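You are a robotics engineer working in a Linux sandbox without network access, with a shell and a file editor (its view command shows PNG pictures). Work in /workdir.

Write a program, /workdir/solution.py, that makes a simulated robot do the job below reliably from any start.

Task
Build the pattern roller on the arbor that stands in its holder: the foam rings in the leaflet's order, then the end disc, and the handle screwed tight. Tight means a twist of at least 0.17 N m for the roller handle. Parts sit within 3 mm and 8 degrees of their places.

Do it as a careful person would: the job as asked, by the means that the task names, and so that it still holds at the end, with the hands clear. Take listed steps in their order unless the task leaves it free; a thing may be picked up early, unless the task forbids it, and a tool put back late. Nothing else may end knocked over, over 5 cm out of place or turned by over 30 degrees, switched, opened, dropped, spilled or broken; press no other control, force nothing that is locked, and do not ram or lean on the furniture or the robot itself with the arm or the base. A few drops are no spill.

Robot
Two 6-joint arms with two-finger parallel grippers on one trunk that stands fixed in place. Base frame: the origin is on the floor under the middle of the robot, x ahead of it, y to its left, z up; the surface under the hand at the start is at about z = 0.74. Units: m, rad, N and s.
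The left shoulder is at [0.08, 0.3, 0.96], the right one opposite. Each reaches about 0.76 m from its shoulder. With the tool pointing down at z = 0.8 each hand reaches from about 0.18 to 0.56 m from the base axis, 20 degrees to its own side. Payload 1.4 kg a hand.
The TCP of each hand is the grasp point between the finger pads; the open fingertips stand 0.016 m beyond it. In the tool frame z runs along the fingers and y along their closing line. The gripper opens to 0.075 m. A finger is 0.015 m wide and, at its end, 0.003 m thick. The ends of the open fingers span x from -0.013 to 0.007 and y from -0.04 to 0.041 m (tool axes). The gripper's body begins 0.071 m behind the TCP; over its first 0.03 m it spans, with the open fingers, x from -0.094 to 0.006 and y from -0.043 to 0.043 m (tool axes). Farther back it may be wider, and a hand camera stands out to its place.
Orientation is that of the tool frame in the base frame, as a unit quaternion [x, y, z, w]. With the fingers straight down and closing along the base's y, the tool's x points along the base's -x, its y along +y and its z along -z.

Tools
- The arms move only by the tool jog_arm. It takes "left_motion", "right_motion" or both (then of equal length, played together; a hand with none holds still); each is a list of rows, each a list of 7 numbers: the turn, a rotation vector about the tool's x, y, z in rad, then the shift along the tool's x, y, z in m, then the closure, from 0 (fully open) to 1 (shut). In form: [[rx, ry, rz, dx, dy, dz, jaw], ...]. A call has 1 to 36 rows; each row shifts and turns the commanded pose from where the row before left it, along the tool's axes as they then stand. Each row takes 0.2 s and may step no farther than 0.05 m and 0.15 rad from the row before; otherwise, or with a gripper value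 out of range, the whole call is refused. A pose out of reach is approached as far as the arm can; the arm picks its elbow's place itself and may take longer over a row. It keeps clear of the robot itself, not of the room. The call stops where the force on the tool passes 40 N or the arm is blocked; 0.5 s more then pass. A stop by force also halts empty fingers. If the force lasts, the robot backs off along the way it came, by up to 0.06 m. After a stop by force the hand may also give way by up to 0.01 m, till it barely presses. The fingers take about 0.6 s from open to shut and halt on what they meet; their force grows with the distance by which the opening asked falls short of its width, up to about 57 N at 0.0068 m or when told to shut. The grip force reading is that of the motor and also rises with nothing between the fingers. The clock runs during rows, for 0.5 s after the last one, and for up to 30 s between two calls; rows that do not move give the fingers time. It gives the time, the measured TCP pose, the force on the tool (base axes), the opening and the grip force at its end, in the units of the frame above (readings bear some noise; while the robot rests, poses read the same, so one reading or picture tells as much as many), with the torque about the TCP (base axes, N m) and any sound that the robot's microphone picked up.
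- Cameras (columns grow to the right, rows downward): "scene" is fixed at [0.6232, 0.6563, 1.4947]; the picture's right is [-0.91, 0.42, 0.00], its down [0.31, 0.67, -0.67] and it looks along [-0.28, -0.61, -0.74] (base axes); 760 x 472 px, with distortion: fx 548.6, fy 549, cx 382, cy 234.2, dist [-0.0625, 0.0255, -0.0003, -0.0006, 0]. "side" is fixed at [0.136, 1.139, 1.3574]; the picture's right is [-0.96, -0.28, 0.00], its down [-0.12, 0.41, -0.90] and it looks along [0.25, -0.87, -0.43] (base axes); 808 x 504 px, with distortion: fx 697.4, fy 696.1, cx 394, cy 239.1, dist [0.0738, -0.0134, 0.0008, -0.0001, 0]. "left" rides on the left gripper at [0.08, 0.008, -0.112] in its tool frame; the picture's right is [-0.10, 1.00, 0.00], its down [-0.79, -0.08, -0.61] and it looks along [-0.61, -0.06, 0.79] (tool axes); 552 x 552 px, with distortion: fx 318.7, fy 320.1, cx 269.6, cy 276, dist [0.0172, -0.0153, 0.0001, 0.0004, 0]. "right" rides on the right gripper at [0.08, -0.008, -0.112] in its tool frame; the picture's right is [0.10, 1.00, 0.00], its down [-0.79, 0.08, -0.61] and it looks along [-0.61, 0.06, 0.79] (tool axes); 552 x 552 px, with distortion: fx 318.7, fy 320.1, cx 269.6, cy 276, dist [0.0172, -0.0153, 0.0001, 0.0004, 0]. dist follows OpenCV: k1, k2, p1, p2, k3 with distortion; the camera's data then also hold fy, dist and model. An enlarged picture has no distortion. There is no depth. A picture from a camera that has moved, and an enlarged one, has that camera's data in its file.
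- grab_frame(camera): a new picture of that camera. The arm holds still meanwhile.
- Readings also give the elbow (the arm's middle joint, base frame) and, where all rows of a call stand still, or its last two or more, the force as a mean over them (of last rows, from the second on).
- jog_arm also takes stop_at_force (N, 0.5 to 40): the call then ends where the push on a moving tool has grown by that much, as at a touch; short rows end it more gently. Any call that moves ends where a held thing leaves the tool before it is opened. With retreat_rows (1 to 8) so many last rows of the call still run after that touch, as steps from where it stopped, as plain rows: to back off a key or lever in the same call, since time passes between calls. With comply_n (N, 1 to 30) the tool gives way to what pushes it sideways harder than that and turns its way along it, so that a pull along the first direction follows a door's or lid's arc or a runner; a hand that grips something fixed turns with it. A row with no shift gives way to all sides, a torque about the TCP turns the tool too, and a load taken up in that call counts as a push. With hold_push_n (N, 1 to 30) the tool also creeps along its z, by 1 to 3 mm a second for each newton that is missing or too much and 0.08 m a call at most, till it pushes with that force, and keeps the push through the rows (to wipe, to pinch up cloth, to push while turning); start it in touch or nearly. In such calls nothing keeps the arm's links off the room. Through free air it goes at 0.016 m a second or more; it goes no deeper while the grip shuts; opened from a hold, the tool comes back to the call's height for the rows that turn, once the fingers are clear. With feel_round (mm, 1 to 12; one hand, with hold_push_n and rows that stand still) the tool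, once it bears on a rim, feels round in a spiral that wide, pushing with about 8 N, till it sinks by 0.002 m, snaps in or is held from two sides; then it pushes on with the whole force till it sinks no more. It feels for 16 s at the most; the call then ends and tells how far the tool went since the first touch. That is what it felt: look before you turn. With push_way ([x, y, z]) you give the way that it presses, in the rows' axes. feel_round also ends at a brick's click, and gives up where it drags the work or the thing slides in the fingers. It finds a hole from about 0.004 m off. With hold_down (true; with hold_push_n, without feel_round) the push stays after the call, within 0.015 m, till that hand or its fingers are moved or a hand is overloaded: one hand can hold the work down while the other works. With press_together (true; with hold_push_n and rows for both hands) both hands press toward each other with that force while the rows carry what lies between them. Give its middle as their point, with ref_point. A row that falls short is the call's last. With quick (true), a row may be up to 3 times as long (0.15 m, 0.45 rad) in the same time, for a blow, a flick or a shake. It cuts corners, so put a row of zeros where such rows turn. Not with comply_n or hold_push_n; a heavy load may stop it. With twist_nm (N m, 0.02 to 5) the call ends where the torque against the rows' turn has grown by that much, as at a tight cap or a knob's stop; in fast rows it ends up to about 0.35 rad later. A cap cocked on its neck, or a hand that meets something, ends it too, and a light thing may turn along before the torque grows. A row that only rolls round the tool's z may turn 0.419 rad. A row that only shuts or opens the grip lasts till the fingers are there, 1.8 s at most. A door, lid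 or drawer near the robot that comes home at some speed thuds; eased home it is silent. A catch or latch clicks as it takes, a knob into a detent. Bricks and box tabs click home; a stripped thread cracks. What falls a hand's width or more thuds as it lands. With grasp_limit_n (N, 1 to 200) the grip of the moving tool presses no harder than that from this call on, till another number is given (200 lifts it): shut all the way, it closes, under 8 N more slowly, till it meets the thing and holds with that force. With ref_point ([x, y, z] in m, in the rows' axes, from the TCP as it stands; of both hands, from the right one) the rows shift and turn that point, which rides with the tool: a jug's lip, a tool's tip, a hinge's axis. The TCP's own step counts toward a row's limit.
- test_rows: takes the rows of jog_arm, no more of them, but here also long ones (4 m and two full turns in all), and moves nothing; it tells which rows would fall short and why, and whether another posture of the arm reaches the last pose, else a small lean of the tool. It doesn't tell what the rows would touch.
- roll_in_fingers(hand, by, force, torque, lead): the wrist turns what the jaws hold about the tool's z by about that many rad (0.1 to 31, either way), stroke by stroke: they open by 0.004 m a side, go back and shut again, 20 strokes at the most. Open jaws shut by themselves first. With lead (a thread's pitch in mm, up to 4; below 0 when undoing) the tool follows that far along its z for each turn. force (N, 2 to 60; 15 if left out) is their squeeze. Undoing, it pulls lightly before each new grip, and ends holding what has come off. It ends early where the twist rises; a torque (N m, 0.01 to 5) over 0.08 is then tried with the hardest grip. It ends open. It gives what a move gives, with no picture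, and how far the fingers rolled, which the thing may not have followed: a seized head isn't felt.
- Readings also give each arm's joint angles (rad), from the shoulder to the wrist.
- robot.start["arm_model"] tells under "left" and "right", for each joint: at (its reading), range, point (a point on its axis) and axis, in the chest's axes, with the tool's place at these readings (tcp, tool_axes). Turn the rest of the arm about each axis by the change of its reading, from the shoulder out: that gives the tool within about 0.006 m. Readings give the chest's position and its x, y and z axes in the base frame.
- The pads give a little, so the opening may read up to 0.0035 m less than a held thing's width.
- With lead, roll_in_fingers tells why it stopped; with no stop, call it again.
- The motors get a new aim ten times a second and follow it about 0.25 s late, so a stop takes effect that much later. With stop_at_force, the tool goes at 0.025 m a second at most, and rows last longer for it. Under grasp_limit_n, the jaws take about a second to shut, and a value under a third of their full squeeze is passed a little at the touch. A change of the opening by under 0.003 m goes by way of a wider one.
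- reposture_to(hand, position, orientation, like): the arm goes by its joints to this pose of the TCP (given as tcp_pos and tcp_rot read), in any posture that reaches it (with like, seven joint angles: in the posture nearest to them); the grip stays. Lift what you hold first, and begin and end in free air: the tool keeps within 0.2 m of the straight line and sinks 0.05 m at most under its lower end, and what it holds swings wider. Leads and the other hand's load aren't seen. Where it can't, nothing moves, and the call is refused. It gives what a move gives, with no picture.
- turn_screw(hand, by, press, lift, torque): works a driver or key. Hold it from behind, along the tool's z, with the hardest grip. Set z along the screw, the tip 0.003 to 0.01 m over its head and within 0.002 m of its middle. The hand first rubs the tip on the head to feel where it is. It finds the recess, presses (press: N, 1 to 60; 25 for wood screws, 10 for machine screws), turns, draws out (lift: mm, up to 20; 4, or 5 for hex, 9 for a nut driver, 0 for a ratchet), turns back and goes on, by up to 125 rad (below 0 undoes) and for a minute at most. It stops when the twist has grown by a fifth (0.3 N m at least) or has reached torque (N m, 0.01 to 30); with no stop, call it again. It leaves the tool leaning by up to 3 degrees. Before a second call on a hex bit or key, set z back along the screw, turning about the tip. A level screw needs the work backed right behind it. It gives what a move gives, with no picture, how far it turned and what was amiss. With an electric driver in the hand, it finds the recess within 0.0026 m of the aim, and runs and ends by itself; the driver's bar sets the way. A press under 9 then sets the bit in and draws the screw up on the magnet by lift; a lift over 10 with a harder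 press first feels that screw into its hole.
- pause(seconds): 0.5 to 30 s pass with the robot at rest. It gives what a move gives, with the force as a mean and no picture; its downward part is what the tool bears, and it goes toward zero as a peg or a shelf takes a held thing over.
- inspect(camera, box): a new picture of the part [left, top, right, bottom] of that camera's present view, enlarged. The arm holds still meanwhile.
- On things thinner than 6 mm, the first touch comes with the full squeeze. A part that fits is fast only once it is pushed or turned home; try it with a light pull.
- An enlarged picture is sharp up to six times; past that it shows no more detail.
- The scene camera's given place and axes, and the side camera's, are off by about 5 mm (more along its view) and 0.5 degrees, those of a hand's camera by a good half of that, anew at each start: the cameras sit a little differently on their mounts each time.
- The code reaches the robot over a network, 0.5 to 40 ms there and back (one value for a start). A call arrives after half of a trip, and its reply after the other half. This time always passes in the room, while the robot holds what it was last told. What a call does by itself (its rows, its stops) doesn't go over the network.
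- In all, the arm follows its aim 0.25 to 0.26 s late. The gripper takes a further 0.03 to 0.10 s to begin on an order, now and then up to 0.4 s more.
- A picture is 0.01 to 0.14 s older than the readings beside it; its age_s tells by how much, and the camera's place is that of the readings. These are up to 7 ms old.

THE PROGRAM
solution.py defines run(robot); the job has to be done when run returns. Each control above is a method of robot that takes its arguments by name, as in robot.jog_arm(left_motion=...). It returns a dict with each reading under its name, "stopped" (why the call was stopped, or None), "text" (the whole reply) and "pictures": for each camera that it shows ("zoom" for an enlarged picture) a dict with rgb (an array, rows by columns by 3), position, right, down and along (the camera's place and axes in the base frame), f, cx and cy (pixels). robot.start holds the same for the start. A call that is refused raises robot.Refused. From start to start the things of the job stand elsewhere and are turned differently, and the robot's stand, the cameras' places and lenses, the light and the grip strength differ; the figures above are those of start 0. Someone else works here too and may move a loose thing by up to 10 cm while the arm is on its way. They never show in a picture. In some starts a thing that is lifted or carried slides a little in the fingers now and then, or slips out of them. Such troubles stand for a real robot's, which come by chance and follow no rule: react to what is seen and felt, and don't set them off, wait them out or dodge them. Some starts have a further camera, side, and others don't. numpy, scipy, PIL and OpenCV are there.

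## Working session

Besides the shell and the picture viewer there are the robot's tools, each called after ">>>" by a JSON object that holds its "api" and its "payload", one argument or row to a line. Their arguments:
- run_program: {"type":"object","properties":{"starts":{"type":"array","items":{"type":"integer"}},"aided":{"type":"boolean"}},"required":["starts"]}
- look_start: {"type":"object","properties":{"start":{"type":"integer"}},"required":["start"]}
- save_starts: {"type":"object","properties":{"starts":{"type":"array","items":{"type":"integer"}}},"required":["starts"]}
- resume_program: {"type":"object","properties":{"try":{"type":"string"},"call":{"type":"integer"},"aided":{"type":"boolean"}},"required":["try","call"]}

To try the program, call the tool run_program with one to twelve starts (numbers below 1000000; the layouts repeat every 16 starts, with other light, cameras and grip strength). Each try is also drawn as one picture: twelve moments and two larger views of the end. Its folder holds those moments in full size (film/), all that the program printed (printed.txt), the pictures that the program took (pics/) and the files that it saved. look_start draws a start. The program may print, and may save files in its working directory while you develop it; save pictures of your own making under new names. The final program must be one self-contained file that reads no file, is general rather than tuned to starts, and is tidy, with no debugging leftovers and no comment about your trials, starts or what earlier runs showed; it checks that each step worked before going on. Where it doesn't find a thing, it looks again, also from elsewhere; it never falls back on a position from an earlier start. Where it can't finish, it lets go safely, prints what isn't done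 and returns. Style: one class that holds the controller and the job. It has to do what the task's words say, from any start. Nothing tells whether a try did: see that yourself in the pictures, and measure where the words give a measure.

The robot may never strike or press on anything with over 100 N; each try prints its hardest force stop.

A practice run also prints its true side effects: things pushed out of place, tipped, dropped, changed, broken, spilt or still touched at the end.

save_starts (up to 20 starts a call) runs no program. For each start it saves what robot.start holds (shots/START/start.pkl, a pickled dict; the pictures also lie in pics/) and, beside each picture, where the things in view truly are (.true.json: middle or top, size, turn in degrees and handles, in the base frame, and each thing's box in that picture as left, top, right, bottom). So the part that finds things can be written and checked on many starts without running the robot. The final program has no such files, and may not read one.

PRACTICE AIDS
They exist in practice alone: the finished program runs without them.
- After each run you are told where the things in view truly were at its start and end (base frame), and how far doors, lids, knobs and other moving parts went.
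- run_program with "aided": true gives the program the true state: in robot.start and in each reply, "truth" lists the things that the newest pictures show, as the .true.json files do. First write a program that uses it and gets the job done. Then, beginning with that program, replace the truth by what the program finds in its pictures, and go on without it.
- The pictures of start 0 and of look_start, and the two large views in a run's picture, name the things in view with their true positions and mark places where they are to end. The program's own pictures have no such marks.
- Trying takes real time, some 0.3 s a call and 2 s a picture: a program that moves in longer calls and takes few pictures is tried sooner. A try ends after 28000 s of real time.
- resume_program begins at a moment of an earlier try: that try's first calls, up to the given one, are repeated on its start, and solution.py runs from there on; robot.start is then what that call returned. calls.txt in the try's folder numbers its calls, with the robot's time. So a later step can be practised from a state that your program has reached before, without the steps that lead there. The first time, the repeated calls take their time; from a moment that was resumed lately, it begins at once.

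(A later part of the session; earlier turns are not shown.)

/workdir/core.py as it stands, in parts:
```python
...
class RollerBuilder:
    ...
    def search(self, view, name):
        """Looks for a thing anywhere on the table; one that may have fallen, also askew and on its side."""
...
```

```bash
cd /workdir && md5sum solution.py tmp/final_029.py && ./lg 30 114 225 349 'moved|obs ' | cut -c1-140 | head -170
```

```text
bb63ef0441b064b1ef3f394834b300d7  solution.py
bb63ef0441b064b1ef3f394834b300d7  tmp/final_029.py
[225] travel right 4 err [-0.1 0.1 2.8 -4.2 -0.6 -0.8] [-0.1 -0.1 -0.5] mv 
[226] >> mount right
[226] >> bring right
[227] travel right 3 err [ 1.9 -5.9 -0.6 -6.0 2.9 3.1] [0.7 1.3 3.3] mv 
[230] seen rel [-0.6 -0.3 0.0] [ 1.4 -0.5 233.2] F [1.0, 1.3, 1.2] [0.01, 0.0, -0.02] w 0.0386 34.6
[230] >> line_up right 0.208 4.625122517784973 (0.04, 0.0006, 0.0025)
[231] travel right 2 err [ 1.0 -1.4 8.5 -3.7 -0.7 0.9] [-1.0 -0.0 -1.8] mv 
[232] travel right 1 err [ 1.9 -0.7 -0.9 -1.8 1.4 -0.3] [0.0 0.9 0.7] mv [ 0.0 -2.9 0.0 -3.3 3.7 0.0]
[233] travel right 1 err [-0.4 0.2 0.2 -2.5 -1.6 0.3] [0.4 0.4 0.0] mv [0.0 0.0 0.0 2.6 3.7 0.0]
[234] travel right 1 err [-0.7 -0.0 0.1 -2.2 -0.3 -1.9] [0.6 0.0 0.1] mv [ 0.0 0.0 0.0 2.4 0.0 -2.1]
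[235] travel right 1 err [-0.7 -0.1 -0.1 -1.1 0.1 -3.3] [ 0.5 -0.2 0.2] mv [0.0 0.0 0.0 2.1 0.0 7.2]
[236] travel right 1 err [ 1.6 2.5 -0.1 -0.0 -3.0 0.1] [-0.7 1.1 -1.1] mv [ 0.0 1.2 0.0 0.0 -2.8 0.0]
[237] travel right 1 err [-0.0 2.1 -0.1 -0.1 -1.3 -0.1] [-0.1 0.2 -0.9] mv [ 0.0 -2.2 0.0 0.0 7.3 0.0]
[240] seen rel [-0.8 -0.3 0.0] [ -0.7 0.4 211.3] F [0.6, 0.0, 0.0] [-0.04, 0.01, 0.01] w 0.0386 34.9
[241] travel right 1 err [-0.1 -1.0 0.4 3.2 1.8 0.0] [-0.5 -0.8 0.2] mv [ 0.0 0.0 0.0 -3.3 -1.9 0.0]
[242] travel right 1 err [ 0.5 1.3 -2.3 2.6 -1.9 0.1] [-0.5 0.4 -0.1] mv [ 0.0 0.0 0.0 -3.5 -2.0 0.0]
[243] travel right 1 err [-0.4 -0.0 -0.0 0.0 1.7 0.0] [ 0.3 -0.4 0.0] mv [0.0 0.0 0.0 0.0 3.3 0.0]
[246] seen rel [-1.0 -0.3 0.0] [ -1.1 0.0 212.1] F [0.4, -0.3, -0.3] [0.01, -0.01, 0.01] w 0.0386 34.7
[247] travel right 1 err [ 1.7 -1.3 0.5 0.9 1.7 -0.0] [-0.6 0.2 0.4] mv [ 0.0 0.0 0.0 -2.8 -4.6 0.0]
[248] travel right 1 err [-0.8 0.5 -0.1 -0.1 -0.5 0.4] [ 0.2 -0.2 -0.2] mv [ 0.0 1.4 0.0 0.0 0.0 -11.3]
[251] seen rel [-1.1 -0.3 0.0] [ -0.7 0.1 211.7] F [2.0, 1.3, 1.0] [-0.04, 0.02, -0.04] w 0.0386 34.8
[252] travel right 1 err [-0.7 -0.0 0.3 0.5 0.3 -2.1] [ 0.1 -0.5 -0.1] mv [ 0.0 0.0 0.0 -2.2 0.0 10.9]
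[255] seen rel [-1.0 -0.6 0.0] [ -0.5 0.2 211.9] F [-1.3, -1.2, -1.5] [-0.03, -0.02, -0.01] w 0.0386 34.6
[256] travel right 1 err [ 0.1 -14.5 -3.9 -0.1 -0.0 -0.1] [0.5 0.5 8.1] mv [ 0.0 24.9 0.0 0.0 0.0 0.0]
[258] travel right 1 err [ 0.8 4.6 -1.3 0.1 0.4 0.1] [ 0.0 0.4 -1.8] mv [ 0.0 -10.3 0.0 0.0 0.0 0.0]
[261] seen rel [-1.0 -0.6 0.0] [ 0.5 -0.9 210.7] F [-0.1, 0.2, -1.0] [0.03, -0.01, -0.02] w 0.0386 34.4
[261] >> line_up right 0.208 4.625122517784973 (0.04, 0.0006, 0.0025)
[262] travel right 1 err [-0.5 3.3 -0.1 8.1 -0.6 0.2] [-1.4 -1.2 -2.0] mv [ 0.0 -3.3 0.0 3.9 0.0 3.0]
[263] travel right 1 err [1.3 1.6 0.1 2.7 0.5 2.2] [-0.9 0.1 -1.0] mv [ 0.0 -3.1 0.0 -7.9 0.0 1.8]
[264] travel right 1 err [-1.5 -6.9 0.6 -6.5 -0.2 0.6] [1.4 0.3 3.5] mv [ 0.0 -1.7 0.0 -2.7 0.0 -12.8]
[265] travel right 1 err [ 1.2 2.1 0.2 -2.0 0.3 -0.4] [ 0.1 0.7 -1.0] mv [ 0.0 6.2 0.0 6.1 0.0 12.4]
[266] travel right 1 err [-0.9 1.8 3.9 -2.0 -0.5 4.4] [-0.1 -0.3 -2.0] mv [ 0.0 -2.0 0.0 2.0 0.0 -9.4]
[267] travel right 1 err [ 1.0 -1.3 0.1 0.5 0.3 0.5] [-0.4 0.3 0.5] mv [ 0.0 -4.3 0.0 0.0 0.0 2.6]
[268] travel right 1 err [ 0.2 -1.3 0.1 -0.1 0.1 -2.8] [-0.0 -0.0 0.6] mv [ 0.0 1.5 0.0 -1.9 0.0 -9.3]
[271] seen rel [-1.2 -0.6 0.0] [ -0.1 -0.3 213.0] F [-2.5, -3.4, -3.2] [0.07, -0.08, -0.02] w 0.0386 34.7
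[272] travel right 1 err [ -1.2 -13.3 -4.3 -0.4 -0.3 0.1] [1.0 0.2 7.6] mv [ 0.0 27.3 0.0 0.0 0.0 0.0]
[274] travel right 1 err [ 0.6 1.4 -0.8 -0.0 0.5 0.0] [ 0.0 0.3 -0.4] mv [ 0.0 -11.0 0.0 0.0 0.0 0.0]
[277] seen rel [-1.2 -0.6 0.0] [ 0.6 -1.0 212.3] F [3.1, 2.8, 1.9] [-0.05, 0.06, 0.03] w 0.0386 34.9
[277] >> line_up right 0.208 4.625122517784973 (0.04, 0.0006, 0.0025)
[278] travel right 1 err [ 0.8 0.7 -0.3 5.9 3.2 0.0] [-1.0 -0.9 -0.6] mv [ 0.0 0.0 0.0 2.8 -3.6 0.0]
[279] travel right 1 err [ 0.3 -0.1 0.3 4.1 -0.2 -0.9] [-0.9 -0.5 -0.3] mv [ 0.0 0.0 0.0 -5.7 0.0 3.9]
[280] travel right 1 err [ 0.9 -0.2 -0.3 1.0 0.6 1.4] [-0.4 0.2 0.1] mv [ 0.0 0.0 0.0 -4.2 0.0 -2.5]
[283] seen rel [-1.0 -0.5 0.0] [ 0.4 -0.1 212.1] F [1.4, 0.3, 0.0] [-0.04, 0.02, -0.03] w 0.0386 34.7
[284] travel right 1 err [ -1.2 -11.2 -6.9 -1.9 -2.3 0.1] [1.5 1.0 7.6] mv [ 0.0 25.3 0.0 0.0 0.0 0.0]
[286] travel right 1 err [ 1.2 5.0 -1.9 1.4 2.1 -0.0] [-0.0 0.2 -1.9] mv [ 0.0 -11.0 0.0 0.0 0.0 0.0]
[289] seen rel [-1.0 -0.5 0.0] [ 1.9 -1.8 210.9] F [-1.2, -1.8, -2.0] [0.0, -0.01, 0.04] w 0.0386 34.2
[289] >> line_up right 0.208 4.625122517784973 (0.04, 0.0006, 0.0025)
[290] travel right 1 err [-2.6 3.1 0.2 5.6 0.2 1.1] [-0.3 -1.8 -1.9] mv [ 0.0 -3.8 0.0 10.1 6.3 5.9]
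[291] travel right 1 err [-0.9 -6.9 -0.2 -8.6 -2.6 0.0] [1.6 1.2 3.9] mv [ 0.0 -3.1 0.0 -5.6 -6.0 0.0]
[292] travel right 1 err [ 0.3 0.8 0.1 -5.2 -0.1 -1.8] [ 0.9 0.8 -0.1] mv [ 0.0 6.7 0.0 9.0 0.0 -2.1]
[293] travel right 1 err [-0.0 0.4 -0.5 -2.1 -0.0 0.1] [0.5 0.4 0.1] mv [0.0 0.0 0.0 4.9 0.0 0.0]
[294] travel right 1 err [ 1.4 0.3 -1.5 -0.2 0.2 -0.2] [-0.1 0.7 0.3] mv [0.0 0.0 0.0 2.5 0.0 0.0]
[295] travel right 1 err [ 0.7 -0.1 -0.1 0.0 3.1 -0.0] [ 0.1 -0.1 0.1] mv [0.0 0.0 0.0 0.0 3.9 0.0]
[298] seen rel [-0.8 -0.2 0.0] [ -0.3 -0.4 212.6] F [-2.3, -2.4, -2.4] [0.0, 0.0, 0.01] w 0.0385 34.3
[299] travel right 1 err [ -1.5 -11.5 -8.5 0.0 -0.3 0.2] [1.7 0.5 8.1] mv [ 0.0 26.3 0.0 0.0 0.0 0.0]
[301] travel right 1 err [ 0.8 4.5 -0.4 -0.0 0.5 -0.3] [-0.1 0.3 -2.0] mv [ 0.0 -10.1 0.0 0.0 0.0 0.0]
[304] seen rel [-0.7 -0.1 0.0] [ 1.0 -1.9 210.8] F [0.7, 0.2, -0.4] [0.02, 0.0, 0.03] w 0.0385 34.7
[304] >> line_up right 0.208 4.625122517784973 (0.04, 0.0006, 0.0025)
[305] travel right 1 err [ 0.2 1.1 0.0 -0.7 2.7 0.1] [ 0.3 -0.2 -0.5] mv [ 0.0 -4.2 0.0 9.7 -4.7 0.0]
[308] seen rel [-0.4 0.1 -0.0] [ -0.4 0.0 211.6] F [0.5, 0.3, -1.0] [-0.03, -0.05, 0.0] w 0.0385 34.6
[309] travel right 1 err [ 0.4 0.1 -1.0 -0.0 -1.3 1.8] [-0.1 0.5 0.2] mv [ 0.0 0.0 0.0 0.0 -3.9 0.0]
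[310] travel right 1 err [-1.5 -0.0 0.1 0.1 -1.2 -1.8] [ 0.3 -0.5 -0.0] mv [0.0 0.0 0.0 0.0 3.0 0.0]
[311] travel right 1 err [ 1.2 -0.3 -0.4 -0.3 0.2 2.2] [-0.3 0.6 0.2] mv [ 0.0 0.0 0.0 0.0 0.0 11.8]
[312] travel right 1 err [ 0.2 0.0 0.0 -1.7 0.0 0.6] [0.2 0.4 0.1] mv [ 0.0 0.0 0.0 1.8 0.0 -12.7]
[315] seen rel [-0.3 -0.1 0.0] [ 0.4 0.5 211.8] F [2.2, 1.5, 1.1] [-0.01, 0.02, -0.01] w 0.0385 34.3
[316] travel right 1 err [ -0.3 -10.9 -7.4 -0.3 -0.0 0.0] [1.2 0.8 7.5] mv [ 0.0 24.6 0.0 0.0 0.0 0.0]
[318] travel right 1 err [ 0.2 0.7 -1.5 0.2 0.0 0.1] [0.2 0.2 0.1] mv [ 0.0 -11.1 0.0 0.0 0.0 0.0]
[321] seen rel [-0.5 -0.2 0.0] [ 2.0 -1.3 213.1] F [-1.4, -0.2, -0.7] [0.01, 0.0, 0.0] w 0.0385 34.9
[321] >> line_up right 0.208 4.625122517784973 (0.04, 0.0006, 0.0025)
[322] travel right 1 err [-1.6 0.2 -1.7 8.0 2.7 -0.2] [-0.5 -1.9 -0.0] mv [0.0 0.0 0.0 6.2 4.1 0.0]
[323] travel right 1 err [ 0.3 3.2 0.3 0.8 -0.3 0.0] [-0.3 0.0 -1.7] mv [ 0.0 2.0 0.0 -6.5 -6.8 0.0]
[326] seen rel [0.1 0.2 0.0] [ 0.7 0.4 210.5] F [-2.3, -2.0, -2.7] [0.05, -0.03, 0.02] w 0.0385 34.9
[327] travel right 1 err [ 0.8 -0.4 -0.7 0.7 1.1 -0.1] [-0.1 0.1 0.4] mv [ 0.0 -2.9 0.0 -2.4 4.4 0.0]
[330] seen rel [-0.3 0.3 -0.0] [ 0.2 -0.8 212.2] F [-0.3, -1.1, -1.1] [0.04, -0.01, 0.0] w 0.0385 34.6
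[331] travel right 1 err [ 0.1 -11.7 -6.7 -1.5 -0.2 -0.1] [1.2 1.1 7.7] mv [ 0.0 25.5 0.0 0.0 0.0 0.0]
[333] travel right 1 err [ 0.5 5.7 -0.2 1.8 -0.0 -0.0] [-0.4 0.0 -2.7] mv [ 0.0 -10.8 0.0 0.0 0.0 0.0]
[336] seen rel [-0.3 0.3 -0.0] [ 1.2 -2.1 210.3] F [-0.2, 0.0, -0.6] [-0.02, 0.02, 0.04] w 0.0385 34.5
[336] >> line_up right 0.208 4.625122517784973 (0.04, 0.0006, 0.0025)
[337] travel right 1 err [-0.3 -1.8 -1.9 -7.7 0.1 -0.1] [1.8 1.2 1.9] mv [ 0.0 -5.5 0.0 11.0 0.0 0.0]
[338] travel right 1 err [ 1.5 0.9 0.5 -2.0 0.1 0.0] [-0.1 0.8 -0.5] mv [0.0 2.7 0.0 9.3 0.0 3.1]
[339] travel right 1 err [ 0.5 -0.5 1.4 -0.3 5.0 0.1] [ 0.2 -0.6 -0.2] mv [0.0 0.0 0.0 0.0 3.9 0.0]
[340] travel right 1 err [-0.5 0.0 -0.1 -0.0 -1.5 0.0] [0.0 0.0 0.0] mv [ 0.0 0.0 0.0 0.0 -3.3 0.0]
[343] seen rel [-0.1 0.7 -0.0] [ -0.8 -0.0 211.4] F [5.1, 2.7, 2.6] [0.0, 0.06, 0.01] w 0.0385 34.3
[344] travel right 1 err [ 0.5 0.5 1.6 -0.1 -0.1 -0.1] [-0.4 0.0 -0.7] mv [ 0.0 23.9 0.0 0.0 0.0 0.0]
[345] entered rel [1.2 1.6 0.0] [ -1.1 0.6 199.4] F [2.5, 1.9, 0.7] [0.0, 0.04, 0.01] w 0.0385 34.5
[345] TRUE disc [0.46, 0.001, 0.944] -20.0 2 [0.938, 0.95] est [457.0 1.2 939.4] -6.2
[346] travel right 1 err [ 1.3 6.6 -9.7 11.3 1.4 3.2] [-0.8 0.1 -0.8] mv 
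[346] let_go rel [0.4 0.2 0.0] [ 0.1 1.0 184.1] F [0.4, -0.3, -0.6] [0.02, 0.02, -0.03] w 0.0385 34.3
[347] TRUE disc [0.46, 0.001, 0.928] -19.0 0 [0.923, 0.933] est [456.6 2.3 924.0] -5.9
[348] travel right 3 err [-0.1 4.2 -8.6 3.7 -1.5 0.6] [0.4 0.7 0.4] mv 
[349] >> fetch handle
[349] >> pick cost=1.52 name=handle hand=right grasp=[-0.04, 0.44, 0.0] direct=False
[349] >> park left
```

```bash
cd /workdir && cat src/h_run.py && cat > t_tries.py <<'EOF'
import glob,re,collections
stat=collections.defaultdict(list)
for f in sorted(glob.glob('runs/*/log.txt')):
    run=int(f.split('/')[1][:3])
    if run<14: continue
    n=0;kind=None
    for l in open(f):
        m=re.search(r'>> line_up \w+ (\S+) \S+ \((\S+), (\S+),',l)
        if m:
            kind={('0.04','0.0006'):'disc',('0.025','0.0006'):'handle'}.get((m[2],m[3]),'ring'); n+=1
        elif '] entered' in l and kind: stat[kind].append((n,f.split('/')[1])); n=0
        elif '>> bring' in l: n=0
for k,v in stat.items():
    print(k,sorted(collections.Counter(n for n,_ in v).items()),[x for x in v if x[0]>3])
EOF
python t_tries.py; ls runs/030_start114/dbg | grep -E '^0(31[345]|34[1-5])'; ./lg 30 114 313 315 moved; ./lg 30 114 341 345 moved
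```

```text
    # ----- the whole job -----

    def at_arbor(self, hand):
        return "arbor" in self.known() and norm(self.relative(hand, "arbor")[:2, 3]) < 0.035

    def withdraw(self, hand):
        """Takes the hand off the arbor or up from the table."""
        if not self.arms[hand].held:
            self.grip(hand, 0.06)
        if self.at_arbor(hand) and "handle" in self.stack:
            tilt, first, last = self.plan_strokes(hand)
            self.swing(hand, (first + last) / 2, tilt)
            self.straight(hand, self.tool(hand) @ frame(-HOVER * UP))
        else:
            missing = TABLE + (STUD_TOP + 0.035 if self.at_arbor(hand) else HOVER) - self.tool(hand)[2, 3]
            if missing > 0.005:
                self.rise(hand, missing)

    def free_hands(self):
        """Ends with both hands empty and in free air."""
        for hand, arm in self.arms.items():
            if arm.held:
                self.grip(hand, 0, 6)
                if self.holds(hand):
                    self.attempt(lambda: self.check_hold(hand, self.look(hand)))
                if self.holds(hand) and arm.held == "handle" and self.threaded("handle"):
                    self.let_go(hand, "arbor")
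                    self.add_to_stack("handle", self.height("handle"))
                elif not self.holds(hand) or self.threaded(arm.held):
                    self.assume(arm.held, None, None)
                    arm.held = None
            self.withdraw(hand)
            if arm.held:
                self.set_down(hand)

    def check_arbor(self):
        """A part that got lost may have fallen onto the arbor. If it has slid to its seat, it counts as put on."""
        hand, arbor = self.main_hand(), self.pose("arbor")
        poses = [arbor @ upright(height * UP, yaw)
                 for height in np.arange(self.seat(), STUD_TOP + 0.005, 0.008) for yaw in np.radians([0, 30, 60])]
        for swing in (0, 0.6, -0.6):
            lost = [name for name in self.missing()
                    if self.things[name].touched and self.things[name].kind in self.order[len(self.stack):][:1]]
            if not lost:
                return
            self.park(HANDS[hand == "left"])
            self.vantage(hand, arbor[:3, 3] + 0.14 * UP, 0.25, swing, 0.6)
            view = self.look(hand, carry(arbor, np.outer([FLANGE, STUD_TOP + 0.03], UP)))
            self.observe(view, "holder")
            if not self.match(view, lost[0], poses, [0.15, 0.15, 0.15, 0.002, 0.002, 0.004]):
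                self.scan(self.look(hand))
            elif lost[0] != "handle" and abs(self.height(lost[0]) - self.seat()) < 0.004:
                self.add_to_stack(lost[0], self.seat())

    def build(self):
        if not self.order:
            self.survey()
        while len(self.stack) < len(self.order) - 1:
            self.mount(self.fetch(self.order[len(self.stack)]))
        if "handle" not in self.stack:
            self.start_thread(self.fetch("handle"))
        self.screw()

    def attempt(self, *steps):
        """Runs the steps and tells whether all of them worked."""
        try:
            for step in steps:
                step()
        except (RuntimeError, self.robot.Refused) as trouble:
            print(f"Trouble: {trouble}")
            return False
        return True

    def run(self):
        self.read(self.robot.start)
        done, setbacks = self.attempt(self.build), []
        while not done and "arbor" in self.known() and setbacks.count(len(self.stack)) < 4:
            setbacks.append(len(self.stack))
            done = self.attempt(self.free_hands, self.jostled, self.check_arbor, self.build)
        self.attempt(self.free_hands)
        for hand in HANDS:
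            self.attempt(functools.partial(self.park, hand))
        if done:
            print("The roller is built and its handle is tight.")
        else:
            print("Not done: " + ", ".join([f"putting on the {name}" for name in self.parts if name not in self.stack]
                                           + ["tightening the handle"]))


def run(robot):
    RollerBuilder(robot).run()
ring [(1, 279), (2, 7)] []
disc [(1, 30), (2, 2), (7, 1)] [(7, '030_start114')]
handle [(1, 31)] []
0313_ri_disc.jpg
0313_ri_dottedring2.jpg
0314_sc_arbor.jpg
0314_sc_disc.jpg
0314_sc_dottedring2.jpg
0315_si_arbor.jpg
0315_si_disc.jpg
0315_si_dottedring2.jpg
0341_ri_disc.jpg
0341_ri_dottedring2.jpg
0342_sc_arbor.jpg
0342_sc_disc.jpg
0342_sc_dottedring2.jpg
0343_si_arbor.jpg
0343_si_disc.jpg
0343_si_dottedring2.jpg
0345_ri_disc.jpg
[313] obs right disc: True m0.77 c0.14 o0.0 s0.81
[313] obs right dotted ring 2: True m0.79 c1.00 o0.4 s0.76
[314] obs scene dotted ring 2: True m0.85 c1.00 o0.2 s0.84
[314] obs scene disc: True m0.75 c1.00 o0.1 s0.68
[314] obs scene arbor: True m0.90 c1.00 o0.2 s0.06
[315] obs side dotted ring 2: True m0.81 c1.00 o0.3 s0.86
[315] obs side disc: True m0.65 c1.00 o0.4 s0.76
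[315] obs side arbor: True m0.69 c1.00 o0.2 s0.08
[315] seen rel [-0.3 -0.1 0.0] [ 0.4 0.5 211.8] F [2.2, 1.5, 1.1] [-0.01, 0.02, -0.01] w 0.0385 34.3
[341] obs right disc: True m0.80 c0.12 o0.0 s0.81
[341] obs right dotted ring 2: True m0.81 c1.00 o1.0 s0.69
[342] obs scene dotted ring 2: True m0.85 c1.00 o0.2 s0.83
[342] obs scene disc: True m0.76 c1.00 o0.3 s0.68
[342] obs scene arbor: True m0.92 c1.00 o0.1 s0.05
[343] obs side dotted ring 2: True m0.80 c1.00 o0.2 s0.85
[343] obs side disc: True m0.68 c1.00 o0.5 s0.76
[343] obs side arbor: True m0.66 c1.00 o0.1 s0.08
[343] seen rel [-0.1 0.7 -0.0] [ -0.8 -0.0 211.4] F [5.1, 2.7, 2.6] [0.0, 0.06, 0.01] w 0.0385 34.3
[344] travel right 1 err [ 0.5 0.5 1.6 -0.1 -0.1 -0.1] [-0.4 0.0 -0.7] mv [ 0.0 23.9 0.0 0.0 0.0 0.0]
[345] obs right disc: True m0.76 c0.20 o0.0 s0.81
[345] entered rel [1.2 1.6 0.0] [ -1.1 0.6 199.4] F [2.5, 1.9, 0.7] [0.0, 0.04, 0.01] w 0.0385 34.5
[345] TRUE disc [0.46, 0.001, 0.944] -20.0 2 [0.938, 0.95] est [457.0 1.2 939.4] -6.2
```

```bash
cd /workdir && md5sum solution.py tmp/final_029.py && grep -nE "open\(|pickle|truth|/workdir|^class |^import|^from|print\(" solution.py; grep -nE "#" solution.py | cut -c1-150
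```

```text
bb63ef0441b064b1ef3f394834b300d7  solution.py
bb63ef0441b064b1ef3f394834b300d7  tmp/final_029.py
7:import contextlib
8:import functools
9:import itertools
10:from types import SimpleNamespace as Record
12:import cv2
13:import numpy as np
14:from numpy.linalg import inv, norm, solve
15:from scipy.spatial import ConvexHull
16:from scipy.spatial.transform import Rotation
222:class RollerBuilder:
1655:            print(f"Trouble: {trouble}")
1669:            print("The roller is built and its handle is tight.")
1671:            print("Not done: " + ", ".join([f"putting on the {name}" for name in self.parts if name not in self.stack]
246:    # ----- what is known: the filter -----
394:    # ----- seeing -----
752:    # ----- moving -----
897:    # ----- planning -----
1046:    # ----- finding the parts -----
1155:    # ----- picking up -----
1370:    # ----- putting on -----
1483:    # ----- screwing -----
1586:    # ----- the whole job -----
```

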